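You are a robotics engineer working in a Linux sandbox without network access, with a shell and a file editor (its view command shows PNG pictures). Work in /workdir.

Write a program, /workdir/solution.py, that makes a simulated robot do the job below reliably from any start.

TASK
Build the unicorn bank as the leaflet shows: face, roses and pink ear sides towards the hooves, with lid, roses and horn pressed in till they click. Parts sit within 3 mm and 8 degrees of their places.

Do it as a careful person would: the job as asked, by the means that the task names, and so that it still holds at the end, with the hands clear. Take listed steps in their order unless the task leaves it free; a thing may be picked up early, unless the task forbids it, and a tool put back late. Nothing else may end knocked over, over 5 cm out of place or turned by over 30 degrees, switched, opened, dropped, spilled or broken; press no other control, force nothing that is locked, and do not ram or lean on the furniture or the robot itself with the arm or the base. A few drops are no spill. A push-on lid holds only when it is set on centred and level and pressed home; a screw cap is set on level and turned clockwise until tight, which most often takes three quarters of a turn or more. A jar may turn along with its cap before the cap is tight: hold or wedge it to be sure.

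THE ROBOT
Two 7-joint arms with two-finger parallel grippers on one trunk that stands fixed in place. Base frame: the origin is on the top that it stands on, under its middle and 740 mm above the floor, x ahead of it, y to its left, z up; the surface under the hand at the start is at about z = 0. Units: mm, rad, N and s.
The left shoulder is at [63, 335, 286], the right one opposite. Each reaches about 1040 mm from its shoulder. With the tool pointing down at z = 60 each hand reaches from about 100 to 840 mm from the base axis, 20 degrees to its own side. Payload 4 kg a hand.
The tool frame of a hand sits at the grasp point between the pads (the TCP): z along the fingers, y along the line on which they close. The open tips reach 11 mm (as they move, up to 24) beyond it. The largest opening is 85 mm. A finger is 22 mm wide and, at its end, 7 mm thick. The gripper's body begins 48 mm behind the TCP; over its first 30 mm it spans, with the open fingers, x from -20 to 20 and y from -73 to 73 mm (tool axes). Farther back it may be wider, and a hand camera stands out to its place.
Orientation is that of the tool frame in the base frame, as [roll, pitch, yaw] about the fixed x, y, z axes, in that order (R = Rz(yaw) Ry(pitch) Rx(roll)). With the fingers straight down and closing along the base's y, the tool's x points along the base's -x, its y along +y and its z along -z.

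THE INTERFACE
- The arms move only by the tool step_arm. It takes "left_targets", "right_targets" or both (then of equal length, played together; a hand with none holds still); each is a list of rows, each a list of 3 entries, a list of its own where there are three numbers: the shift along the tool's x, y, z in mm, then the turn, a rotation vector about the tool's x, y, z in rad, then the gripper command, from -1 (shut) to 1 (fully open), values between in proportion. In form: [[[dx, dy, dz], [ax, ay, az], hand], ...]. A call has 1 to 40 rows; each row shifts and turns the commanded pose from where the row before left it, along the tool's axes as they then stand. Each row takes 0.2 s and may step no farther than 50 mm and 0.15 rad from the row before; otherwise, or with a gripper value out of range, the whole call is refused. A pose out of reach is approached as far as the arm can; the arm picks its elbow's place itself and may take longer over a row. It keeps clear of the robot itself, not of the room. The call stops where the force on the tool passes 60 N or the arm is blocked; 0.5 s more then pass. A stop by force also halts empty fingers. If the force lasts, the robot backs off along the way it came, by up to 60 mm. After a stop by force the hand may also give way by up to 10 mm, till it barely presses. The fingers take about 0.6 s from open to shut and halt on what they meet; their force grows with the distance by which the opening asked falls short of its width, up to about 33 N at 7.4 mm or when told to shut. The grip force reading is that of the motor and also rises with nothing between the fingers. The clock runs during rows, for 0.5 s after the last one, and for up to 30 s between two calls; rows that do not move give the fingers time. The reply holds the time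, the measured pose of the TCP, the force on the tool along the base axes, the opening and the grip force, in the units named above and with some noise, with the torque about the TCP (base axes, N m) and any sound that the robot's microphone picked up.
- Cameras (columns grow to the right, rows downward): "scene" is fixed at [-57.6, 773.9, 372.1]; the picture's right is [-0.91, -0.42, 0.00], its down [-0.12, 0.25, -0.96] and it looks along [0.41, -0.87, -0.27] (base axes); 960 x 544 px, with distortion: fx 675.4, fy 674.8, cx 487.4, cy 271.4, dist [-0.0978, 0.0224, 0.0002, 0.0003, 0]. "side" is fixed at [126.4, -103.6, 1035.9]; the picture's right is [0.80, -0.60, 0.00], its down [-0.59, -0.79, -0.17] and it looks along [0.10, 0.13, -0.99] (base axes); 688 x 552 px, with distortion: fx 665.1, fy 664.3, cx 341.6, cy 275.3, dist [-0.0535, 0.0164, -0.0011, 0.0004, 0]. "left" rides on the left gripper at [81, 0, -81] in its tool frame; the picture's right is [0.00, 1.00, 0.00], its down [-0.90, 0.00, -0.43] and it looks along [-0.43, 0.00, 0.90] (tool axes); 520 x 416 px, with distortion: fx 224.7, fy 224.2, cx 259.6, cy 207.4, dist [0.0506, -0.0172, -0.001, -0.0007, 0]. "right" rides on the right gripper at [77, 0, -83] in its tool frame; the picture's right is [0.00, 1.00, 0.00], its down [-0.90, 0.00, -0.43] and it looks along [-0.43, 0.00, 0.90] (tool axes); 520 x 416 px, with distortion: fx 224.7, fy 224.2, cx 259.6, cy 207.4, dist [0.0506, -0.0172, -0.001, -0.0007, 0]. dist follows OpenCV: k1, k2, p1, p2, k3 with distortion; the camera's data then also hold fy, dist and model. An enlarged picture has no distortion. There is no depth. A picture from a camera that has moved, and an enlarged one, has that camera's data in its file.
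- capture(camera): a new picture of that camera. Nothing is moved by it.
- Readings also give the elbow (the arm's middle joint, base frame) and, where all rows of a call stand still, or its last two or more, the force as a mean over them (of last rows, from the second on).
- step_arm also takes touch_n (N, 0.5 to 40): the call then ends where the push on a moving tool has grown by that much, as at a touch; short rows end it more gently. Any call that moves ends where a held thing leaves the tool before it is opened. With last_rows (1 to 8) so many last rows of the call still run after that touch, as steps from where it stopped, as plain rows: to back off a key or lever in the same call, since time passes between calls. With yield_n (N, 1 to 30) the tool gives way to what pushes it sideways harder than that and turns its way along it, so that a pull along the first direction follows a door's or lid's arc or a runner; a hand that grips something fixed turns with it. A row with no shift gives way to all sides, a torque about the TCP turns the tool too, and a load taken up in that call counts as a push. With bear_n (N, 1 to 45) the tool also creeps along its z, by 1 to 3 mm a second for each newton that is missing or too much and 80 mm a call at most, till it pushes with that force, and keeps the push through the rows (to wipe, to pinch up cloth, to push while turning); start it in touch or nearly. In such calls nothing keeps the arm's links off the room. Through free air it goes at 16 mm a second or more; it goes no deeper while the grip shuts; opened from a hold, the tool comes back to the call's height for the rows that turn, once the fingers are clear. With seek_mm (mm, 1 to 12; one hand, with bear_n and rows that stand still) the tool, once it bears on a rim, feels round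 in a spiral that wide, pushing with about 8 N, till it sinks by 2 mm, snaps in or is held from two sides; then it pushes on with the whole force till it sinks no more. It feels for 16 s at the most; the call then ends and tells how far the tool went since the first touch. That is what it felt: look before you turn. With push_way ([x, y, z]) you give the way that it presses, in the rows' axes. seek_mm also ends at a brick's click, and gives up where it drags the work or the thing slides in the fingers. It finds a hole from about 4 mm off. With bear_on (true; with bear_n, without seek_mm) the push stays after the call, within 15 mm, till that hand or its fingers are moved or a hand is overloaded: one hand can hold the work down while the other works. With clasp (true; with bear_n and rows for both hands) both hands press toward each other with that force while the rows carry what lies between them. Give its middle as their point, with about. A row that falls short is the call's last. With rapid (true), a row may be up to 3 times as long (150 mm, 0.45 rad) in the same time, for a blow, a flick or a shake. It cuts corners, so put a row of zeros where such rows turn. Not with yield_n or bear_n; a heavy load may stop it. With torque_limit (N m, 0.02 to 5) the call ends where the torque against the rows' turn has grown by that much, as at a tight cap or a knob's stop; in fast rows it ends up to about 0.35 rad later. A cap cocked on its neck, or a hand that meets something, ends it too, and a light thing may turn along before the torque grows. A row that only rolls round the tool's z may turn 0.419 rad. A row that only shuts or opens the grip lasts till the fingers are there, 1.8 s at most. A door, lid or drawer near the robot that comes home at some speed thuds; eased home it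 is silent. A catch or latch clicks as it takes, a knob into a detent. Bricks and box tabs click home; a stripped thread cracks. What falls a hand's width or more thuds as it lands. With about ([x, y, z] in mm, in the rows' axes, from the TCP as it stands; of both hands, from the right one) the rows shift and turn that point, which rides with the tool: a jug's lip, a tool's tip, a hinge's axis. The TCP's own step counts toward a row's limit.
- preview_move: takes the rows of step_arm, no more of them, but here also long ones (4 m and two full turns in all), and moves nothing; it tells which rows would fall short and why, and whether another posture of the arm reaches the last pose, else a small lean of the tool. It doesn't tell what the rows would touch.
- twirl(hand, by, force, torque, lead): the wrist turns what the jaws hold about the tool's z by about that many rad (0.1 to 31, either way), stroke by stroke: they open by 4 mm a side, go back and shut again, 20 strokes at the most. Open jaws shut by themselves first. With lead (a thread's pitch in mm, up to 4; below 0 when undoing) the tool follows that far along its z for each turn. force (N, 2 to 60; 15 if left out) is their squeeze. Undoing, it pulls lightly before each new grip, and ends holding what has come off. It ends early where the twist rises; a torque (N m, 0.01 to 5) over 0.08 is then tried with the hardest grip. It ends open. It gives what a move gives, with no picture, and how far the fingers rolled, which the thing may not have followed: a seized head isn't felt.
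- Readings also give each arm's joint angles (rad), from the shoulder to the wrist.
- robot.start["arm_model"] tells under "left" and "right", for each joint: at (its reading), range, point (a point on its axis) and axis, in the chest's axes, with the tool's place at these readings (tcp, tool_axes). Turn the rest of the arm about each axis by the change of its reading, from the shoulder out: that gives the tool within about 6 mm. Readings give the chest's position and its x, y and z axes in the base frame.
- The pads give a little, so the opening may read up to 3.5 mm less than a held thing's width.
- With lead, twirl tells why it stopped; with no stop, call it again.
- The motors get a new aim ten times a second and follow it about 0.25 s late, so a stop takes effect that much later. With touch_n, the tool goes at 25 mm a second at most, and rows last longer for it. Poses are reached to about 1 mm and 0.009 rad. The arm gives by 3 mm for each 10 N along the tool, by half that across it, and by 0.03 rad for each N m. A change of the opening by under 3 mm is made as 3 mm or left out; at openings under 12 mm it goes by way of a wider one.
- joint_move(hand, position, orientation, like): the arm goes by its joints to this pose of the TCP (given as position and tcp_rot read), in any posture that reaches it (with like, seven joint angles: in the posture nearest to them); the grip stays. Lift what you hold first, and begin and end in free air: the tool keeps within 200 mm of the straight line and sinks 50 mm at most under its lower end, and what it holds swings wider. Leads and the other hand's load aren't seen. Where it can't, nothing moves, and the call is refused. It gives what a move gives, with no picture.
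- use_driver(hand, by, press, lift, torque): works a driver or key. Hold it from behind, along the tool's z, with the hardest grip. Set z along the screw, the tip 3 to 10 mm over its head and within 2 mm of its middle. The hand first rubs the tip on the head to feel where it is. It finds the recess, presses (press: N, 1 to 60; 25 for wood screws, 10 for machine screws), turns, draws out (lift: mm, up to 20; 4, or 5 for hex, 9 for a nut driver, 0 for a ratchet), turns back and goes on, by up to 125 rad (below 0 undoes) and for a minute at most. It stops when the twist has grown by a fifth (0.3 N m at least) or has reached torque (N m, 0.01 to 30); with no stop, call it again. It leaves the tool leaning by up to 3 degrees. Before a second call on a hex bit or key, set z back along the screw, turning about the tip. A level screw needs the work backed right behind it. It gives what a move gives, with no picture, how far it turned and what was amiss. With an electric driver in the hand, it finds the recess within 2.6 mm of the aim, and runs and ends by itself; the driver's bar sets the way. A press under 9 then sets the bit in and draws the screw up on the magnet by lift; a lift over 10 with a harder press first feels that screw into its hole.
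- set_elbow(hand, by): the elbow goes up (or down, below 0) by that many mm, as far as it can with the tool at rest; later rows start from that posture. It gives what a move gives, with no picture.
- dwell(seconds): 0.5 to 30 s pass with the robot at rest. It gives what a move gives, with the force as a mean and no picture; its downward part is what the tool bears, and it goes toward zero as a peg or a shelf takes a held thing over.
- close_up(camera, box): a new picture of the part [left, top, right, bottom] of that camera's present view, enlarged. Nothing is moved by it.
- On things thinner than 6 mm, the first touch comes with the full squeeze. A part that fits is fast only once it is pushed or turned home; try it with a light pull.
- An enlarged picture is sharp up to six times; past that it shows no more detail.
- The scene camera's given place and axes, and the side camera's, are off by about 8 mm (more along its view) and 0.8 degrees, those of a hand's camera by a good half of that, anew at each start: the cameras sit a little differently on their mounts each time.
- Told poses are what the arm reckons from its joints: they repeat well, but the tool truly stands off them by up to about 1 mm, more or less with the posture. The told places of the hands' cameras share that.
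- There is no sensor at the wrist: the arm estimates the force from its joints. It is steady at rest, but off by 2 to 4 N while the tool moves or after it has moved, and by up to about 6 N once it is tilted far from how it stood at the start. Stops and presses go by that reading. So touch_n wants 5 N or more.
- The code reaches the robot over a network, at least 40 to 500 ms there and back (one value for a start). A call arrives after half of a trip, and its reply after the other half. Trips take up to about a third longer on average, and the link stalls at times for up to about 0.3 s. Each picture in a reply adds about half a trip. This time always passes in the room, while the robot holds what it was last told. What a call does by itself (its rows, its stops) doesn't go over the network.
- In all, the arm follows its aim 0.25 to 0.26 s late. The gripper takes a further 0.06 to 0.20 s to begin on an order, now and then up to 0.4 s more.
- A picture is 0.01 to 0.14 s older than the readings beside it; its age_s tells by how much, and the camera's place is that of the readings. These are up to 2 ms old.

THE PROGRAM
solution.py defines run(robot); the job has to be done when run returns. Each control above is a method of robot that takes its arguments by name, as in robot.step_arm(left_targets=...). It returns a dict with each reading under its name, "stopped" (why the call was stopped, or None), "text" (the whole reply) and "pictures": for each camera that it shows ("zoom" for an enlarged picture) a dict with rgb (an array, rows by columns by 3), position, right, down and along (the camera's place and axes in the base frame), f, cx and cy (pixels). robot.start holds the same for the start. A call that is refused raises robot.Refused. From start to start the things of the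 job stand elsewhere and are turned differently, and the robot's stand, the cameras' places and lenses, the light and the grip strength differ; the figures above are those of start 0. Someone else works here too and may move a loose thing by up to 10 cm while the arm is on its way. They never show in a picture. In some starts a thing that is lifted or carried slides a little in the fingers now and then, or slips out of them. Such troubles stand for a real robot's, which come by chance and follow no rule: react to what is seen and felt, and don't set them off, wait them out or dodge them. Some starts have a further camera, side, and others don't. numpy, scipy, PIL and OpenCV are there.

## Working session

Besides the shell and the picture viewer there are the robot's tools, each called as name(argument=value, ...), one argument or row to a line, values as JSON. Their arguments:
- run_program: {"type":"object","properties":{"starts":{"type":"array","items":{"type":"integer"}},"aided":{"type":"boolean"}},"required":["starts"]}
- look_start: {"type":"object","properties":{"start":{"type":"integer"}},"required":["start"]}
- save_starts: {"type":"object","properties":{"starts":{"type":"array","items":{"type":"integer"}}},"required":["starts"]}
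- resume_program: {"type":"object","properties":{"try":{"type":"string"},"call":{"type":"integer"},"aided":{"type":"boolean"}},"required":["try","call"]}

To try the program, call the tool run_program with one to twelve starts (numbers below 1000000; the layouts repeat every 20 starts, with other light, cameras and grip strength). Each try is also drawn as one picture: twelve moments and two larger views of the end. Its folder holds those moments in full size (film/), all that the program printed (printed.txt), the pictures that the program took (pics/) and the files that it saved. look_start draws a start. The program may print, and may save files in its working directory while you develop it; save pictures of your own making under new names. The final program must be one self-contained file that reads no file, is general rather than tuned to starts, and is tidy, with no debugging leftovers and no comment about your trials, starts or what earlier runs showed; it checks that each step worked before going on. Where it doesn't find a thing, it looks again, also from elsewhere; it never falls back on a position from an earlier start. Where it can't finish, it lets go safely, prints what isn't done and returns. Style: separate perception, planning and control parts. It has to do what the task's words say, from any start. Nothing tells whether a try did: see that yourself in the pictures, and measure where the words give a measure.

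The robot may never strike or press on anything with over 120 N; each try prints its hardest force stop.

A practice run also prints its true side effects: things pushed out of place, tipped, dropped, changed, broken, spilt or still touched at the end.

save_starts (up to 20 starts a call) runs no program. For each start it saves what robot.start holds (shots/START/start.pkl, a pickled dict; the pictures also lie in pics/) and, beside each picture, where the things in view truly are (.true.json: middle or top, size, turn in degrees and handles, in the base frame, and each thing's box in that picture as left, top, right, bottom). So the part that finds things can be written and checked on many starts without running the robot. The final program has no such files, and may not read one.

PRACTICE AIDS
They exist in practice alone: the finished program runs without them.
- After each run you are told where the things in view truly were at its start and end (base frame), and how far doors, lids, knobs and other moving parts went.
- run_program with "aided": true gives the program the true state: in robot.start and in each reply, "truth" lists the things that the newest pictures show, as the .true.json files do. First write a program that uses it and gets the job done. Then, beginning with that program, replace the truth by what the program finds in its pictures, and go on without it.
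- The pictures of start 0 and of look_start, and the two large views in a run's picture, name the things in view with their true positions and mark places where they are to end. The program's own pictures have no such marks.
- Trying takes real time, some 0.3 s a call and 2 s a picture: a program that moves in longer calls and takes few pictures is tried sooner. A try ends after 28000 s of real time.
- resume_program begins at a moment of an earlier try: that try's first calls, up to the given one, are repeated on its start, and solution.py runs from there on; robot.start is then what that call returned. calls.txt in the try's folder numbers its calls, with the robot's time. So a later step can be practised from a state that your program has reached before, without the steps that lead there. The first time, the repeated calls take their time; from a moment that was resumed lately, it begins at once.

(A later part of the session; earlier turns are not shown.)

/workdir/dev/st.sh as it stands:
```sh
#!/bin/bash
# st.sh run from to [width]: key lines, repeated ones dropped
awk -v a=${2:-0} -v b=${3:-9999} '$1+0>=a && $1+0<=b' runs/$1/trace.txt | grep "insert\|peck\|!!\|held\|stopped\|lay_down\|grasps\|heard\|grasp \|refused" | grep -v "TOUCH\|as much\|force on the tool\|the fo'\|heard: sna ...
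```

```bash
cd /workdir; cat src/h_job.py
```

```text
# ======================================================================================
# The job: keeping track of the things
# ======================================================================================

SMALL_PARTS = ["pink", "blue", "yellow", *EAR_SLOTS, "horn"]
PARTS = ["sleeve", "lid", *SMALL_PARTS]

# Where the hands survey the table from: (side, x, y, yaw in degrees).  Three stations
# cover it; the others look behind things.
STATIONS = [("right", 310, -250, 0), ("left", 310, 80, 0), ("left", 310, 300, 0),
            ("right", 360, -60, 60), ("right", 380, -380, -40), ("left", 360, 200, -70),
            ("left", 240, -20, 180), ("right", 240, -250, 180), ("left", 330, 480, 30)]
STATION_HEIGHT, PARKING = 380, {"left": (250, 560, 400), "right": (300, -440, 400)}


class Scout:
    """Takes the hand cameras to the things, and keeps the room up to date."""

    def __init__(self, rig, room):
        self.rig, self.room = rig, room
        self.parked = set()
        self.fallen = set()             # the ears that may have left their stands
        self.misled = []                # (name, place) where a thing was sought in vain

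    def park(self, hand):
        for _ in range(12):
            if hand in self.parked:
                return
            try:
                hand.travel(self.room, upright_tools(PARKING[hand.side], range(0, 360, 30)))
                self.parked.add(hand)
            except OutOfReach:
                hand.retrace(self.room)
        raise OutOfReach(f"the {hand.side} hand can't get out of the way")

    def engage(self, hand):
        """Make room for this hand."""
        self.park(hand.other)
        self.parked.discard(hand)

    def loose(self):
        held = [hand.held for hand in self.rig.hands]
        return [name for name in PARTS if name not in self.room.built + held]

    def past_things(self, view, name):
        """The view with all but the boards and the named part taken to block it."""
        unseen = [name, "board", "rack", *(hand.held for hand in self.rig.hands)]
        margin = 3 if view.camera.calibrated else 8
        return view.past(map(boxes_of, self.room.things(unseen)), margin)

    def letdowns(self, name, place):
        """How often a thing was sought in vain at about that place."""
        return sum(norm((place - spot)[:2]) < 20 for other, spot in self.misled if other == name)

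    # ---- the whole table ----

    def survey(self, wanted):
        """Look over the table until the cup, the boards and the wanted parts are found."""
        views, missing = [], {"cup", *wanted}
        for name in self.fallen & set(wanted):
            self.room.poses.pop(name, None)
        for count, (side, x, y, yaw) in enumerate(STATIONS, 1):
            hand = self.rig.hands[side == "right"]
            turned = np.arange(-30, 31, 10)
            try:
                self.engage(hand)
                hand.travel(self.room, upright_tools((x, y, STATION_HEIGHT), yaw + turned),
                            np.abs(turned) / 30)
            except OutOfReach:
                continue
            width, height = hand.camera.size
            views += [hand.picture([int(left * width), 0, int((left + 0.6) * width),
                                    int(0.6 * height)]) for left in (0, 0.4)]
            for name in self.fallen & set(wanted) - set(self.room.poses):
                self.seek_ear(hand, name, views[-2:], 0.75 if count <= 3 else 0.55)
            if count >= 3:
                missing = {"cup", *wanted} - self.read(views)
                missing |= {"rack", "leaflet"} - set(self.room.poses)
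                if count == 3 and "cup" not in missing and "lid" in self.room.built:
                    missing -= {name for name in missing if is_turned(name) and self.on_lid(name)}
                if not missing:
                    return
        self.fallen -= missing
        raise Trouble(f"not found on the table: {', '.join(sorted(missing))}")

    def on_lid(self, name):
        """Whether a rose or the horn has fallen on the lid."""
        hand = self.rig.hands[int(self.room.poses["lid"][1, 3] < -30)]
        self.room.poses[name] = raised(self.room.poses["lid"], 10 - EXTENTS[kind_of(name)][0])
        with contextlib.suppress(Trouble):
            self.engage(hand)
            self.glance(hand, name, 40)
            if distance(self.room.poses[name], self.room.poses["lid"]) < LID_RADIUS + 15:
                return True
        del self.room.poses[name]
        return False

    def seek_ear(self, hand, name, views, least):
        """Enlarge the white patches in some views of this hand until one is a fallen ear."""
        tried = []
        for blob in [blob for view in views for blob in ear_blobs(self.past_things(view, name))]:
            if len(tried) < 8 and all(norm(blob.place - place) > 15 for place in tried):
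                tried.append(blob.place)
                fit = find_fallen_ear(self.past_things(hand.look_at(blob.place, 45), name))
                if fit.support > least + 0.1 * self.letdowns(name, middle_of(name, fit.pose)):
                    self.accept(name, fit, least)
                    return

    def read(self, views):
        """Take into the room what some views of the table show, and return the names."""
        room, loose = self.room, self.loose()
        found = {**find_boards(views), "leaflet": find_leaflet(views)}
        found = {name: pose for name, pose in found.items() if pose is not None}
        model = sleeved_outline if "sleeve" in room.built else foot_outline
        cup = best_fit(find_cup(view, model) for view in views)
        if cup.support > 0.4:
            room.move_bank("cup", raised(cup.pose, -cup.pose[2, 3]))
            found["cup"] = room.poses["cup"]
        fits = {}
        if "sleeve" in loose:
            fits["sleeve"] = best_fit(find_sleeve(view, found.get("cup")) for view in views)
        if "lid" in loose:
            fits["lid"] = best_fit(find_lid(view, frame(place=20 * Z)) for view in views)
        found.update({name: fit.pose for name, fit in fits.items() if fit.support > 0.4})
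        if "rack" in found:
            found.update({name: found["rack"] @ frame(place=place)
                          for name, place in EAR_STANDS.items()
                          if name in loose and name not in self.fallen})
        found.update({name: room.poses[name] for name in self.fallen & set(room.poses)})
        for name in set(loose) - set(found):
            room.poses.pop(name, None)
        room.poses.update(found)
        for name in ("horn", *ROSE_HOLES):
            pose = self.spot(views, name) if name in loose else None
            if pose is not None:
                room.poses[name] = found[name] = pose
        return set(found)

    def spot(self, views, name):
        """A rough pose for a rose or the horn where most views have a patch of it, or None."""
        sights = [(view, blob) for view in views
                  for blob in peg_blobs(self.past_things(view, name), name, 0)]
        if not sights:
            return None
        places = np.array([blob.place for _, blob in sights])
        votes = (norm(places[:, None] - places) < 25).sum(1)
        doubts = [norm(view.eye - blob.place) / 1000 + 10 * self.letdowns(name, blob.place)
                  for view, blob in sights]
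        view, blob = sights[np.argmax(votes - doubts)]
        axis = long_axis(view, blob)[1] if name == "horn" else Z
        return axis_frame(blob.place - EXTENTS[kind_of(name)][0] * axis, axis)

    # ---- one thing at a time ----

    def look(self, hand, name, span, rate, margin=0):
        """A picture of a thing from the side that rate(tools, directions) finds cheapest."""
        point = middle_of(name, self.room.poses[name])
        others = self.room.built if name in self.room.built else [name]
        tools, lines, costs = viewpoints(hand.camera, point, span, self.room.solids(others))
        hand.travel(self.room, tools, costs + rate(tools, lines))
        return hand.look_at(point, EXTENTS[kind_of(name)][1] + margin)

    def accept(self, name, fit, least):
        if fit.support < least:
            self.misled.append((name, middle_of(name, self.room.poses[name])))
            raise Lost(f"the {title(name)} is not where it was seen")
        if name in self.room.built:
            self.room.move_bank(name, fit.pose)
        else:
            self.room.poses[name] = fit.pose

    def calibrate(self, hand):
        """Find how a hand's camera sits on its mount, by looking at the lid from all round."""
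        if hand.camera.calibrated:
            return
        sightings = []

        def rate(tools, lines):
            used = [view.tool for view, _ in sightings]
            return (8 * np.maximum(0, angle_between(lines, Z) - 35 * DEG)
                    + 3 * crowding(tools[:, :3, 2], [tool[:3, 2] for tool in used], 45 * DEG)
                    + 2 * crowding(tools[:, :3, 1], [tool[:3, 1] for tool in used], 60 * DEG))

        for span in (210, 165, 210, 165, 190):
            view = self.look(hand, "lid", span, rate, 8)
            fit = find_lid(view, self.room.poses["lid"])
            self.accept("lid", fit, 0.5)
            sightings.append((view, fit.pose))
        lid = calibrate(hand.camera, sightings, LID_SEAT if "lid" in self.room.built else None)
        if lid is None:
            raise Trouble("the pictures of the lid do not agree")
        self.accept("lid", Fit(lid, 1), 0)

    def locate(self, hand, name):
        """Measure a loose part's pose from close by."""
        if name not in self.room.poses:
            raise Lost(f"the {title(name)} has not been seen")
        if name == "sleeve":
            self.locate_sleeve(hand)
        elif name == "lid":
            view = self.look(hand, name, 180, lambda _, lines: 3 * angle_between(lines, Z), 10)
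            self.accept(name, find_lid(view, self.room.poses[name]), 0.5)
        elif name in EAR_SLOTS:
            self.locate_ear(hand, name)
        else:
            self.look_again(hand, name, self.glance(hand, name))

    def locate_sleeve(self, hand):
        """Go round the sleeve until it is clear where its face is."""
        views, lead = [], None

        def rate(_, lines):
            pose, level = self.room.poses["sleeve"], lines * [1, 1, 0]
            earlier = [(view.eye - pose[:3, 3]) * [1, 1, 0] for view in views]
            side = 3 * angle_between(level, -pose[:3, 1]) + 3 * crowding(level, earlier, 30 * DEG) \
                if lead is not None else 3 * crowding(level, earlier, 110 * DEG)
            return side + 6 * np.abs(angle_between(lines, Z) - 42 * DEG)

        for _ in range(6):
            views.append(self.look(hand, "sleeve", 240, rate, 15))
            guess = self.room.poses["sleeve"]
            fit = best_fit(fit_outline(rim_outline, shifted(guess, shift), views[-1:],
                                       (5, 3, 2, 1, 0.6)) for shift in [np.zeros(3), *circle(5, count=5)])
            self.accept("sleeve", fit, 0.45)
            fit = fit_outline(sleeve_outline, fit.pose, views)
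            if len(views) > 1 and distance(fit.pose, guess) > 3:
                raise Trouble("the sleeve has moved")
            self.room.poses["sleeve"], lead = find_face(views, fit.pose)
            if lead and lead > CLEAR_LEAD:
                return
        raise Trouble("the sleeve's face does not show")

    def locate_ear(self, hand, name):
        """Look at an ear from its pink side if it should stand in a slot, else from above first."""
        room = self.room

        def from_front(_, lines):
            return 5 * angle_between(lines, ear_front(room.poses[name]))

        if name not in self.fallen:
            view = self.look(hand, name, 190, from_front, 14)
            fit = find_standing_ear(view, room.poses[name])
            if fit.support > 0.5:
                self.accept(name, fit, 0.5)
                return self.look_again(hand, name, view)
            self.fallen.add(name)
        first = self.look(hand, name, 190, lambda _, lines: 8 * angle_between(lines, Z), 14)
        self.accept(name, find_fallen_ear(self.past_things(first, name)), 0.5)
        for floor in (0, BOARD_TOP) if abs(room.poses[name][2, 1]) > 0.9 else ():
            flat = fit_outline(model_of(name, True), laid_flat(first, room.poses[name], floor),
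                               [first], freedom=STANDING)
            if flat.support > 0.55 and lies_free(flat.pose, floor, room.solids([name])):
                return self.accept(name, flat, 0)
        before = first.eye - room.poses[name][:3, 3]
        second = self.look(hand, name, 180, lambda tools, lines: 0.4 * from_front(tools, lines)
                           + 6 * crowding(lines, [before], 50 * DEG), 18)
        self.accept(name, refit_fallen_ear([first, second], room.poses[name]), 0.42)

    def glance(self, hand, name, margin=20):
        """Find a rose or the horn in one picture from close by, and return that view."""
        floor = LID_SEAT * (self.room.poses[name][2, 3] > LID_SEAT - 20)
        view = self.look(hand, name, 190, lambda _, lines: 3 * angle_between(lines, Z), margin)
        patches = peg_blobs(self.past_things(view, name), name, floor)
        self.accept(name, best_fit(fit_peg_part(view, name, blob) for blob in patches), 0.35)
        return view

    def look_again(self, hand, name, first):
        """Refine a small part's pose with a second picture, from another side."""
        pose = self.room.poses[name]
        before = first.eye - pose[:3, 3]

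        def rate(_, lines):
            oblique = np.abs(lines @ pose[:3, 2]) if is_turned(name) else -lines @ ear_front(pose)
            return 2 * oblique + 6 * crowding(lines, [before], 50 * DEG)

        views = [first, self.look(hand, name, 170, rate, 4)]
        guesses = [shifted(pose, unit(before) * depth) for depth in (0, -2, 2, -4, 4, -7, 7)]
        self.accept(name, best_fit(fit_outline(model_of(name, False), guess, views)
                                   for guess in guesses), 0.4)

    def confirm(self, hand, name):
        """From just above a part, see that it is still there."""
        pose = self.room.poses[name]
        view = hand.look_at(middle_of(name, pose), EXTENTS[kind_of(name)][1])
        fit = fit_outline(model_of(name, name in self.fallen), pose, [view], (2, 1.2, 0.8, 0.6),
                          SLIDING)
        if fit.support < 0.3 or distance(fit.pose, pose) > 3:
            raise Trouble(f"the {title(name)} has moved")
        if name not in EAR_SLOTS:       # an ear may show only its edge from here
            self.room.poses[name] = fit.pose

    def measure_grip(self, hand):
        """See how the held part sits in the fingers."""
        name = hand.held
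        if not hand.grips():
            raise Lost(f"the {title(name)} has left the fingers")
        if hand.span == SPANS["ear"]:   # the pads hide it, and they hold it straight
            return
< truncated lines 299-322 >
...45)

    def peek(self, hand):
        """Track the bank from a hand that hovers above it, looking past what it holds."""
        room, hover = self.room, hand.aim
        name = "lid" if "lid" in room.built else "cup"
        marks = np.vstack([circle(49, count=16), circle(25, count=8)] if name == "lid" else
                          [circle(47, CUP_HEIGHT * Z, 16), *[HOOVES * 1.1 + 9 * Z] * 4])
        tools, costs = peeks(hand.camera, hover, apply(room.poses[name], marks), hand.blockers())
        costs += hand.router(room).aside_costs(hand.posture, tools)
        if np.isfinite(costs.min()) and not hand.move(tools[costs.argmin()]):
            raise Trouble(f"the {hand.side} hand was stopped above the bank")
        view = hand.look_at(middle_of(name, room.poses[name]), EXTENTS[name][1])
        hand.move(hover)
        self.track_bank(view, peeking=True)

    def view_bank(self, hand, side=0):
        """Track the bank from above the hooves, to one side if asked, and return the view."""
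        name = "lid" if "lid" in self.room.built else "cup"
        front = self.room.poses["cup"][:3, :3] @ unit([0.5 * side, -0.65, 1])
        return self.look(hand, name, 200 if name == "lid" else 260,
                         lambda _, lines: 6 * angle_between(lines, front), 8)


def title(name):
    return f"{name} rose" if name in ROSE_HOLES else name


# ======================================================================================
# The job: building
# ======================================================================================

ATTEMPTS, START_LINE = 10, 345.0
CLICKING = ["lid", *ROSE_HOLES, "horn"]
GAP, PECKS = 2.5, 16                    # a seat is tried from so high, and so many times at most
PRESSES = (18, 8)                       # the steps (N) by which a push grows until a part clicks


class Builder:
    """Fetches each part, sets it in, checks it and presses it home."""

    def __init__(self, robot):
        self.rig, self.room = Rig(robot), Room()
        self.scout = Scout(self.rig, self.room)
        self.clicked = set()
        self.done = set()
        self.passed_on = set()          # the parts that one hand has left to the other

    def build(self):
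        for hand in self.rig.hands:     # out from under whatever stands ahead
            hand.shift(min(0, START_LINE - hand.pose[0, 3]) * X)
        self.scout.survey(["sleeve", "lid"])
        for name in ("sleeve", "lid"):
            if not self.persist(name):
                return
        for hand in self.rig.hands:
            with contextlib.suppress(Trouble):
                self.prepare(hand)
        self.scout.survey([])
        for _ in range(2):
            for name in SMALL_PARTS:
                if name not in self.done and not self.persist(name):
                    self.empty_hands()
            with contextlib.suppress(Trouble):
                self.check(self.nearer_hand("cup"), self.room.filled())
            if self.done == set(PARTS):
                break

    def prepare(self, hand):
        self.scout.engage(hand)
        self.scout.calibrate(hand)

    def nearer_hand(self, name):
        pose = self.room.poses.get(name, np.eye(4))
        return self.rig.hands[int(pose[1, 3] < -30)]

    def holder(self):
        return next((hand for hand in self.rig.hands if hand.held), None)

    def persist(self, name):
        """Work on one part until it is done, recovering from what goes wrong."""
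        trouble, switched = None, False
        for _ in range(ATTEMPTS):
            try:
                self.recover(name, trouble)
                nearer = self.nearer_hand(name)
                self.advance(self.holder() or (nearer.other if switched else nearer), name)
                self.done.add(name)
                return True
            except Trouble as error:
                print(f"{title(name)}: {error}")
                trouble = error
                switched ^= isinstance(trouble, OutOfReach) and not self.holder()
                self.withdraw()
        return False

    def recover(self, name, trouble):
        """Look afresh for what is lost, or lay down what can't be set in as it is held."""
        if isinstance(trouble, Lost):
            self.scout.survey([name] if name in self.scout.loose() else [])
            if self.holder():
                self.scout.engage(self.holder())
        elif isinstance(trouble, (BadGrip, OutOfReach)) and self.holder():
            self.lay_down(self.holder())

    def advance(self, hand, name):
        """Do what is still to be done for one part."""
        self.prepare(hand)
        if name not in self.room.built:
            if hand.held is None:
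                self.fetch(hand, name)
            self.set_in(hand, name)
        self.check(hand, [name])
        if name in CLICKING and name not in self.clicked:
            self.press(hand, name)

    def withdraw(self):
        """Take the hands up from the work, and note what they have lost."""
        for hand in self.rig.hands:
            if hand.held and not hand.grips():
                self.room.poses.pop(hand.held, None)
                self.scout.fallen |= {hand.held} & set(EAR_SLOTS)
                hand.held = None
            with contextlib.suppress(Trouble):
                hand.leave()

    def empty_hands(self):
        if self.holder():
            self.scout.engage(self.holder())
            self.lay_down(self.holder())

    # ---- taking ----

    def fetch(self, hand, name):
        """Take a part so that it can be set in; it may have to be moved or laid afresh first."""
        room = self.room
        for _ in range(4):
            if name in room.poses and name in SMALL_PARTS:
                for other in set(self.scout.loose()) & set(room.poses) - {name}:
                    if distance(room.poses[other], room.poses[name]) < 85 and is_turned(other):
                        with contextlib.suppress(Trouble):
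                            self.scout.glance(hand, other)
            self.scout.locate(hand, name)
            solids = hand.obstacles(room, [name])
            grasps = building_grasps(hand.arm, room, solids, name)
            if grasps is not None:
                return self.pick(hand, name, grasps)
            if name not in self.passed_on and building_grasps(
                    hand.other.arm, room, room.solids([name]), name) is not None:
                self.passed_on.add(name)
                break
            grasps = shifting_grasps(hand.arm, room, solids, name)
            if grasps is not None:
                self.pick(hand, name, grasps)
                self.lay_down(hand)
            elif name in SMALL_PARTS:
                self.drag(hand, name)
            else:
                break
        raise OutOfReach(f"the {hand.side} hand has no grasp for it")

    def drag(self, hand, name):
        """Draw a small part out of a corner, with the fingertips bearing on it."""
        room = self.room
        way, tools, costs = dragging_tools(hand.arm, hand.obstacles(room, [name]), name,
                                           room.poses[name])
        hand.set_opening(0)
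        tool = hand.travel(room, tools, costs, HOVER, among=[name])
        self.scout.confirm(hand, name)
        hand.line_up(tool, 14, 1.0)
        hand.shift(-22 * Z, 1.3, touch_n=5)
        hand.shift(way, 2.5, bear_n=6, push_way=(-hand.aim[2, :3]).tolist())
        hand.aim = hand.pose
        room.poses[name] = shifted(room.poses[name], way)
        hand.leave()

    def pick(self, hand, name, grasps):
        room, span = self.room, grasps.span
        hand.set_opening(span.wide)
        tool = hand.travel(room, room.poses[name] @ grasps.poses, grasps.costs, HOVER, among=[name])
        grasp = inverse(room.poses[name]) @ tool
        self.scout.confirm(hand, name)
        tool = room.poses[name] @ grasp
        hand.line_up(tool, 10, 0.7)
        by_edges = name in EAR_SLOTS and span != SPANS["ear"]       # then down to what it lies on
        if (not hand.shift(-(14 if by_edges else 10) * Z, 1.3 if by_edges else 2, touch_n=6)
                and hand.pose[2, 3] > tool[2, 3] + 1.5):
            raise Trouble("the fingers met something beside it")
        if is_turned(name) or by_edges:
            hand.squeeze(span.tight)
        else:
            hand.set_opening(span.tight)
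        hand.rest(2)
        widest = np.ptp(apply(inverse(grasp), surface_points(SHAPES[kind_of(name)]))[:, 1]) + 2.5
        if not hand.grips() or hand.opening > min(widest, span.wide - 2):
            width = hand.opening
            hand.set_opening(span.wide)
            raise Trouble(f"the fingers shut to {width:.1f} mm")
        hand.held, hand.grip, hand.span = name, inverse(hand.pose) @ room.poses[name], span
        self.clicked.discard(name)
        hand.leave()
        if not hand.grips():
            raise Lost("it has left the fingers")

    # ---- putting ----

    def let_go(self, hand, opening):
        self.room.poses[hand.held] = hand.pose @ hand.grip
        hand.set_opening(opening)
        hand.held = None
        hand.rest(2)
        hand.leave()

    def lay_down(self, hand):
        """Lay the held part on bare table, the way it is best taken."""
        self.passed_on.discard(hand.held)
        tools, costs = resting_tools([hand.arm, hand.other.arm], self.room, hand.held, hand.grip,
                                     hand.span.wide)
        tool = hand.travel(self.room, tools, costs, HOVER, hand.span.wide)
        if hand.move(raised(tool, 20), 10, touch_n=8):
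            hand.move(tool, 1.5, touch_n=5)
        if not hand.grips():
            raise Lost("it has left the fingers")
        self.scout.fallen |= {hand.held} & set(EAR_SLOTS)
        self.let_go(hand, hand.span.wide)

    def set_in(self, hand, name):
        """Lower the held part into the bank, and let it go once it is in."""
        room = self.room
        self.scout.measure_grip(hand)
        for _ in range(3):
            planned, (poses, costs) = hand.grip, seatings(room, name, 10)
            tool = hand.travel(room, poses @ inverse(planned), costs, lift_at_bank(name),
                               hand.span.loose)
            proud = (tool @ planned)[2, 3] - room.seat(name)[2, 3]
            self.scout.peek(hand)
            self.scout.measure_grip(hand)
            slide = difference(planned, hand.grip)
            if norm(slide[:3]) < 1.5 and norm(slide[3:]) < 4 * DEG:
                break
        seat = raised(room.seat(name), proud)
        if is_turned(name):
            seat = spun_like(seat, hand.pose @ hand.grip)
        tool, depth = seat @ inverse(hand.grip), ENTRIES[kind_of(name)][0] - proud
        if name in EAR_SLOTS:
            tool = self.sound(hand, tool, depth)
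        clicks = self.rig.clicks
        self.insert(hand, tool, depth)
        self.let_go(hand, hand.span.loose)
        room.poses[name] = room.seat(name)
        room.built.append(name)
        self.scout.fallen.discard(name)
        if self.rig.clicks > clicks:
            self.clicked.add(name)

    def sound(self, hand, tool, depth):
        """Correct a tool pose for how far the held ear sticks out, by touching the bare lid."""
        hand.line_up(shifted(tool, 5 * self.room.poses["lid"][:3, 1]), depth + 14, 1.0)
        if hand.shift(-20 * Z, 1.2, touch_n=5):
            raise BadGrip("it does not reach the lid")
        rise = hand.pose[2, 3] - tool[2, 3] - depth
        hand.shift(5 * Z, 3)
        return raised(tool, rise)

    def insert(self, hand, tool, depth):
        """Feel for the way down to a tool pose at which the held part is that deep in."""
        name, misses = hand.held, []
        shift = next_peck(tool, name, misses)
        hand.line_up(shifted(tool, shift), depth + GAP)
        above = shifted(hand.aim, -shift)
        while not self.peck(hand, tool, depth):
            misses.append(difference(tool, hand.pose)[:3])
            if len(misses) == (PECKS // 2 if name in EAR_SLOTS else PECKS):
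                raise BadGrip("it does not go in")
            above[2, 3] = max(above[2, 3], hand.pose[2, 3] + GAP - 0.5)
            hand.shift((above[2, 3] - hand.aim[2, 3]) * Z, 3)
            hand.move(shifted(above, next_peck(tool, name, misses)), 3)

    def peck(self, hand, tool, depth):
        """Lower the held part from just above its seat; tells whether it went in."""
        height, opening = hand.pose[2, 3] - tool[2, 3], hand.opening
        goal = raised(hand.aim, -height)
        entered = hand.shift((max(0, depth - 4.5) - height) * Z, 0.8, touch_n=5)
        if entered or hand.opening > opening + 0.3:     # a soft part spreads as its fit takes
            hand.move(goal, 3, touch_n=8)
        if not hand.grips():
            raise Lost("it has left the fingers")
        return depth - (hand.pose[2, 3] - tool[2, 3]) > max(2.5, depth / 4)

    def check(self, hand, names):
        """See that some parts sit where they belong; those that don't count as loose again."""
        room, doubtful = self.room, list(names)
        self.scout.engage(hand)
        hand.set_opening(MAX_OPENING)
        for side in (0, -1, 1):
            view = self.scout.view_bank(hand, side)
            if "lid" not in names:
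                self.scout.track_bank(view)
            for name in list(doubtful):
                pose = seen_in_seat(view, name, room.seat(name))
                if pose is not None:
                    room.poses[name] = levelled(pose)
                    doubtful.remove(name)
            if not doubtful:
                return
        room.built = [name for name in room.built if name not in doubtful]
        self.done -= set(doubtful)
        raise Trouble(f"not in its place: {', '.join(map(title, doubtful))}")

    def press(self, hand, name):
        """Press on a part with shut fingertips until it clicks."""
        hand.set_opening(0)
        tool = hand.travel(self.room, pressing_tools(self.room, name), 0, 40)
        clicks = self.rig.clicks
        hand.line_up(tool, 8, 1.0)
        goal = raised(hand.aim, -28)
        for force in PRESSES:
            if self.rig.clicks == clicks:
                hand.move(goal, 1.3, touch_n=force)
        hand.leave()
        if self.rig.clicks == clicks:
            raise Trouble("it did not click")
        self.clicked.add(name)

    def finish(self):
        """Lay down what is still held, take the hands clear and tell what is left to do."""
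        self.withdraw()
        with contextlib.suppress(Trouble):
            self.empty_hands()
        for hand in self.rig.hands:
            with contextlib.suppress(Trouble):
                self.scout.park(hand)
        left = [title(name) for name in PARTS if name not in self.done]
        print(f"Not done: {', '.join(left)}." if left else "The unicorn bank is built.")


def run(robot):
    builder = Builder(robot)
    try:
        builder.build()
    except Trouble as trouble:
        print(trouble)
    builder.finish()
```

```bash
cd /workdir; dev/st.sh 043_start73 440 520 | cut -c1-170; echo; dev/st.sh 043_start69 470 520 | cut -c1-170; echo; dev/st.sh 043_start61 420 470 | cut -c1-170; cat dev/h1.py
```

```text
[2.,-0.7,8.5] [-0.8,0.3,8.3] [3.9,0.4,8.2] [-2.7,-0.2,8.2] [3.9,-1.8,8.3] 
 455 # step_arm ['stopped in row 3 (right hand): the held thing left the tool
 455 !! horn: it has left the fingers
 491 !! horn: not found on the table: horn
 491 !! horn: the horn has not been seen

 496 !! horn: not found on the table: horn
 497 !! horn: the horn has not been seen

 422 held horn [1.01 -0.35 1.17] [0.4 0.4 -0.4] op 16.4 sh 1.00 0.82
 424 # joint_move ['heard: thud', 'stopped (right hand): the held thing left the tool
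 424 !! horn: the right arm stopped on its way: stopped (right hand): the held thing left the tool
 425 !! horn: the horn has not been seen
 448 building_grasps None 16.1s
 448 building_grasps None 14.6s
 448 shifting_grasps None 2.8s
 448 !! horn: the right hand has no grasp for it
 455 building_grasps None 15.4s
 455 building_grasps None 15.2s
 455 shifting_grasps None 2.3s
 455 !! horn: the left hand has no grasp for it
 464 building_grasps None 13.2s
 464 building_grasps None 11.1s
 464 shifting_grasps None 2.5s
 464 !! horn: the right hand has no grasp for it
import pickle,time,traceback,functools
np.set_printoptions(precision=2,suppress=True,linewidth=170)
def pp(T): return f'{T[:3,3].round(1)} yaw {np.degrees(yaw_of(T)):.1f} tilt {np.degrees(angle_between(T[:3,2],Z)):.1f}'
TRUTH=[];HELD=[];LOG=[];N=[0];B=[None];T0=time.time();OUT=open('trace.txt','w')
def say(*a): print(f'{N[0]:4d}',*a,file=OUT,flush=True)
_print=print
def print(*a,**k):
    if 'file' in k or str(a[0]).startswith(('Not done','The uni')) or '.py' in str(a[0]): _print(*a,**k)
    if 'file' not in k: say('!!',*a)
_call=Rig.call
def call(self,control,**k):
    try: r=_call(self,control,**k)
    except Refusal as e: say('   refused',str(e)[:70]);raise
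    N[0]+=1
    if r.get('truth') and r.get('pictures'): TRUTH.append((N[0],r['truth']['things'] if isinstance(r['truth'],dict) else r['truth']))
    extra=[l[:250] for l in r['text'].split('\n') if not l.startswith(('time','left_','right_','chest','stops so','left joints','right joints','truth','head pan'))]
    if control!='close_up' and extra: say('   #',control,[e.replace('the force on the tool changed by as much as was asked','TOUCH')[:(40 if 'as much as' in e else 250)] for e in extra])
    return r
Rig.call=call
_pic=Hand.picture
def pic(self,box,of=None):
    v=_pic(self,box,of);LOG.append((N[0],self.side,self.camera.mount,v.blockers,self.pose,self.opening,self.camera.calibrated));return v
Hand.picture=pic
ROUTE=[None];ROUTED=[]
_rt=routes_to
def routes_to(*a):
    ROUTE[0]=(a[0].arm.__dict__,[tuple(s) for s in a[0].solids],a[0].spheres,a[1:6],[tuple(s) for s in a[6]])
    return _rt(*a)
def state():
    b=B[0];return dict(n=N[0],strength=b.rig.strength,poses={k:v.copy() for k,v in b.room.poses.items()},built=list(b.room.built),clicked=set(b.clicked),done=set(b.done),fallen=set(b.scout.fallen),parked=[h.side for h in b.scout.parked],hands=[(h.camera.mount,h.camera.calibrated,h.aim,h.asked,h.held,h.grip,h.hover,h.posture,None if h.span is None else tuple(h.span)) for h in b.rig.hands])
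STATES=[]
def wrapm(cls,name,after=None,before=None):
    f=getattr(cls,name)
    @functools.wraps(f)
    def g(self,*a,**k):
        if before: before(self,*a,**k)
        try: r=f(self,*a,**k)
        except OutOfReach:
            if name=='travel' and len(ROUTED)<4: ROUTED.append(1);pickle.dump(ROUTE[0],open(f'route{N[0]}.pkl','wb'))
            raise
        if after: after(r,self,*a,**k)
        return r
    setattr(cls,name,g)
def mark(label): return lambda self,*a,**k:(STATES.append((label,state())),say(label,*[getattr(x,'side',x) for x in a if isinstance(x,(str,Hand,list))],f'[{time.time()-T0:.0f}s]'))
for m in('advance','drag','pick','lay_down','set_in','check','press'): wrapm(Builder,m,before=mark(m))
wrapm(Hand,'travel')
wrapm(Scout,'survey',before=mark('survey'))
wrapm(Scout,'read',after=lambda r,s,v:say('read',len(v),'; '.join(f'{k} {s.room.poses[k][:3,3].round().astype(int)}'+(f' {np.degrees(yaw_of(s.room.poses[k])):.0f}' if k in('cup','rack','lid') else '') for k in sorted(r))))
wrapm(Scout,'accept',before=lambda s,n,f,l:say(' fit',n,pp(f.pose),f.pose[:3,2] if is_turned(n) else '',round(f.support,2),terr(n,f.pose) if TRUTH else ''))
_cf=Scout.confirm
def cf(s,h,n):
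    p=s.room.poses[n];g=inverse(p)@raised(h.aim,-HOVER);say(' grasp',g[:3,3]+g[:3,2]*23,'point',g[:3,2],'cam',g[:3,0],'tilt',round(np.degrees(angle_between(h.aim[:3,2],-Z))))
    _cf(s,h,n);say(' confirm',difference(p,s.room.poses[n])[:3])
Scout.confirm=cf
_sq=squeezed;SH=[1]
def squeezed(p,w,s): SH[0]=s;return _sq(p,w,s)
_fh=fit_held
def fit_held(view,name,guess,op):
    HELD.append((N[0],name,guess));tool=view.tool;f=_fh(view,name,guess,op);d=difference(inverse(tool)@guess,inverse(tool)@f.pose);say(' held',name,d[:3],np.degrees(d[3:]).round(1),f'op {op} sh {SH[0]:.2f}',round(f.support,2));return f
_ss=seen_in_seat
def seen_in_seat(view,name,seat):
    p=_ss(view,name,seat);say(' seated',name,None if p is None else colour_share(view,name,seat) if is_turned(name) else (difference(seat,p)[:3],np.degrees(difference(seat,p)[3:])));return p
def ax(t): c=unit(t[:3,1]*[1,1,0]);return np.array([np.cross(c,Z),c,Z])
wrapm(Builder,'peck',after=lambda r,s,h,t,d:say(' peck',r,'depth',round(d,1),'off',(ax(t)@difference(t,h.pose)[:3]).round(1),'open',h.opening))
def tn(name): return {'rose':'peg rose','ear':'foam ear','lid':'maned','sleeve':'face sleeve','horn':'horn','cup':'bank cup'}[kind_of(name)]
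def terr(name,pose):
    if not TRUTH: return None
    c=apply(pose,{'rose':(0,0,2.5),'horn':(0,0,24.25),'ear':(0,0,13.75),'lid':(0,0,5.6),'sleeve':(0,0,-42.5),'cup':(0,-8,45)}[kind_of(name)])
    d=[np.array(t['centre'])-c for _,T in TRUTH[-2:] for t in T if tn(name) in t['name'] and 'rack' not in t['name'] and 'block' not in t['name']]
    return min(d,key=norm).round(1) if d else None
def ins(s,h,t,d):
    a,b=terr(h.held,h.pose@h.grip),terr('lid',s.room.poses['lid']) if 'lid' in s.room.built else terr('cup',s.room.poses['cup'])
    say(' insert slant',round(np.degrees(angle_between(t[:3,2],-Z))),*([] if a is None or b is None else ['true-est part',(ax(t)@a).round(1),'bank',(ax(t)@b).round(1)]))
wrapm(Builder,'insert',before=ins)
wrapm(Builder,'sound',after=lambda r,s,h,t,d:say(' sounded',round(r[2,3]-t[2,3],1)))
wrapm(Hand,'leave',before=lambda h:h.hover is not None and h.hover-h.aim[2,3]>3 and say(' leave',h.side,'open',h.opening,h.reading('finger_force'),'tips',round(h.pose[2,3]+h.pose[2,2]*fingertip(h.opening),1),h.force))
for fn in('building_grasps','shifting_grasps'):
    def mk(f,fn):
        def g(*a):
            t=time.time();r=f(*a);say(' ',fn,None if r is None else (len(r[1]),round(float(min(r[1])),1),r.span.wide),f'{time.time()-t:.1f}s');return r
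        return g
    globals()[fn]=mk(globals()[fn],fn)
_init=Builder.__init__
RESUME=None
def init(self,robot):
    if RESUME:
        run_dir,n=RESUME;s=int(run_dir.split('start')[1]);now=dict(robot.start)
        class R: start=pickle.load(open(f'/workdir/runs/{run_dir}/start.pkl','rb'))
        _init(self,R);self.rig.robot=robot;self.rig.readings.update(now);pickle.dump(R.start,open('start.pkl','wb'))
        st=[x for _,x in pickle.load(open(f'/workdir/runs/{run_dir}/states.pkl','rb')) if x['n']==n][0];N[0]=n
        self.room.poses,self.room.built,self.clicked,self.done,self.scout.fallen=st['poses'],st['built'],st['clicked'],st['done'],st['fallen']
        self.rig.strength=st.get('strength',17.7);self.scout.parked={h for h in self.rig.hands if h.side in st['parked']}
        for h,x in zip(self.rig.hands,st['hands']): h.camera.mount,h.camera.calibrated,h.aim,h.asked,h.held,h.grip,h.hover=x[:7];h.span=Span(*x[8]) if len(x)>8 and x[8] else SPANS[kind_of(h.held)] if h.held else None
    else:
        _init(self,robot);pickle.dump({k:v for k,v in robot.start.items()},open('start.pkl','wb'))
    B[0]=self
Builder.__init__=init
_run=run
def run(robot):
    try: _run(robot)
    except Exception: print(traceback.format_exc()[-500:])
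    finally:
        STATES.append(('end',state()));pickle.dump(LOG,open('log.pkl','wb'));pickle.dump((TRUTH,HELD),open('truth.pkl','wb'));pickle.dump(STATES,open('states.pkl','wb'));say('end',f'[{time.time()-T0:.0f}s]')
```

```bash
cd /workdir; grep -n "advance\|survey\|pick \|drag" runs/043_start73/trace.txt | tail -12; grep -n "advance\|survey\|pick \|drag" runs/043_start69/trace.txt | tail -8;  grep -n "advance\|survey\|pick \|drag" runs/043_start61/trace.txt | tail -12; cat dev/x_rs.py
```

```text
272: 557 survey ['horn'] [2427s]
280: 590 advance left horn [2607s]
289: 593 advance left horn [2621s]
291: 593 survey ['horn'] [2621s]
299: 627 advance left horn [2784s]
301: 627 survey ['horn'] [2784s]
309: 660 advance left horn [2953s]
311: 660 survey ['horn'] [2953s]
319: 693 advance left horn [3131s]
321: 693 survey ['horn'] [3131s]
329: 726 advance left horn [3259s]
331: 726 survey ['horn'] [3259s]
288: 635 advance left horn [2746s]
290: 635 survey ['horn'] [2746s]
298: 668 advance left horn [2930s]
300: 668 survey ['horn'] [2930s]
308: 701 advance left horn [3121s]
310: 701 survey ['horn'] [3121s]
318: 734 advance left horn [3245s]
320: 734 survey ['horn'] [3245s]
256: 487 advance right horn [2363s]
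263: 496 advance left horn [2476s]
277: 507 advance right horn [2643s]
284: 514 advance left horn [2718s]
291: 522 advance right horn [2827s]
298: 530 advance left horn [2932s]
305: 538 advance right horn [3046s]
312: 546 advance left horn [3159s]
319: 554 advance right horn [3248s]
326: 562 advance left horn [3354s]
333: 570 advance right horn [3432s]
340: 578 advance left horn [3525s]
RESUME=('043_start73',491);ATTEMPTS=4
def build(self): self.persist('horn')
Builder.build=build
Builder.finish=lambda s:None
_dt=dragging_tools
def dragging_tools(*a):
    t=time.time();r=_dt(*a);say(' way',r[0],np.isfinite(r[2]).sum(),round(r[2].min(),1),f'{time.time()-t:.1f}s');return r
```

resume_program(
  try="043_start73",
  call=491,
  aided=true,
)

```text
start 73: the program ran to its end; ended at 1353 s after 72 calls; force stops 0; side effects: none; picture: runs/044_start73/film.png
truly, at the start (base frame, mm): bank cup middle [303.0, 104.0, 45.0], turned -70.0 degrees; face sleeve middle [314.0, 435.0, 48.0], turned -110.0 degrees; foam ear middle [365.0, -50.0, 35.0], turned -90.0 degrees; foam ear middle [365.0, -105.0, 35.0], turned -90.0 degrees; maned bank lid middle [321.0, 256.0, 28.0], turned -166.0 degrees; peg rose middle [196.0, 231.0, 11.0], turned -80.0 degrees; peg rose middle [215.0, -146.0, 11.0], turned -85.0 degrees; peg rose middle [188.0, -105.0, 10.0], turned 101.0 degrees; peg horn middle [460.0, -117.0, 8.0], turned -48.0 degrees; leaflet middle [601.0, 81.0, 133.0], turned -89.0 degrees; bank first parts board middle [302.0, 304.0, 5.0], turned -90.0 degrees; bank second parts board middle [325.0, -105.0, 11.0], turned -90.0 degrees
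truly, at the end (base frame, mm): bank cup middle [302.0, 104.0, 45.0], turned -71.0 degrees; face sleeve middle [310.0, 107.0, 47.0], turned -72.0 degrees; foam ear middle [309.0, 137.0, 108.0], turned -71.0 degrees; foam ear middle [329.0, 82.0, 108.0], turned -71.0 degrees; maned bank lid middle [310.0, 107.0, 99.0], turned -71.0 degrees; peg rose middle [281.0, 123.0, 96.0], turned -147.0 degrees; peg rose middle [278.0, 95.0, 96.0], turned 139.0 degrees; peg rose middle [297.0, 75.0, 96.0], turned -144.0 degrees; peg horn middle [288.0, 109.0, 116.0], turned -74.0 degrees; bank first parts board middle [302.0, 304.0, 5.0], turned -90.0 degrees
```

```bash
cd /workdir; cut -c1-200 runs/044_start73/trace.txt
```

```text
 491 advance left horn [1814s]
 491 !! horn: the horn has not been seen
 491 survey ['horn'] [1814s]
 502 read 6 board [303 304   0]; cup [310 107   0] -71; leaflet [510  78   0]; rack [ 325 -104    0] -90
 504  fit horn [0. 0. 0.] yaw 0.0 tilt 0.0 [0. 0. 1.] 0.0 [288.  109.   91.8]
 510 read 8 board [303 305   0]; cup [310 107   0] -71; leaflet [510  78   0]; rack [ 325 -105    0] -90
 515 read 10 board [302 305   0]; cup [310 107   0] -71; leaflet [510  78   0]; rack [ 325 -105    0] -90
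 518 read 12 board [303 305   0]; cup [310 107   0] -71; leaflet [510  78   0]; rack [ 325 -105    0] -90
 523 read 14 board [303 305   0]; cup [310 107   0] -71; leaflet [510  78   0]; rack [ 325 -105    0] -90
 527 read 16 board [302 304   0]; cup [310 107   0] -71; leaflet [510  78   0]; rack [ 325 -105    0] -90
 527 !! horn: not found on the table: horn
 527 advance left horn [2061s]
 527 !! horn: the horn has not been seen
 527 survey ['horn'] [2061s]
 538 read 6 board [303 304   0]; cup [310 107   0] -71; leaflet [510  75   0]; rack [ 325 -104    0] -90
 540  fit horn [0. 0. 0.] yaw 0.0 tilt 0.0 [0. 0. 1.] 0.0 [288.  109.   91.8]
 546 read 8 board [303 304   0]; cup [310 107   0] -71; leaflet [510  75   0]; rack [ 325 -105    0] -90
 551 read 10 board [302 304   0]; cup [310 107   0] -71; leaflet [510  75   0]; rack [ 325 -105    0] -90
 554 read 12 board [303 304   0]; cup [310 107   0] -71; leaflet [510  75   0]; rack [ 325 -105    0] -90
 559 read 14 board [303 304   0]; cup [310 107   0] -71; leaflet [510  75   0]; rack [ 325 -105    0] -90
 563 read 16 board [302 304   0]; cup [310 107   0] -71; leaflet [510  75   0]; rack [ 325 -105    0] -90
 563 !! horn: not found on the table: horn
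 563 end [2308s]
```

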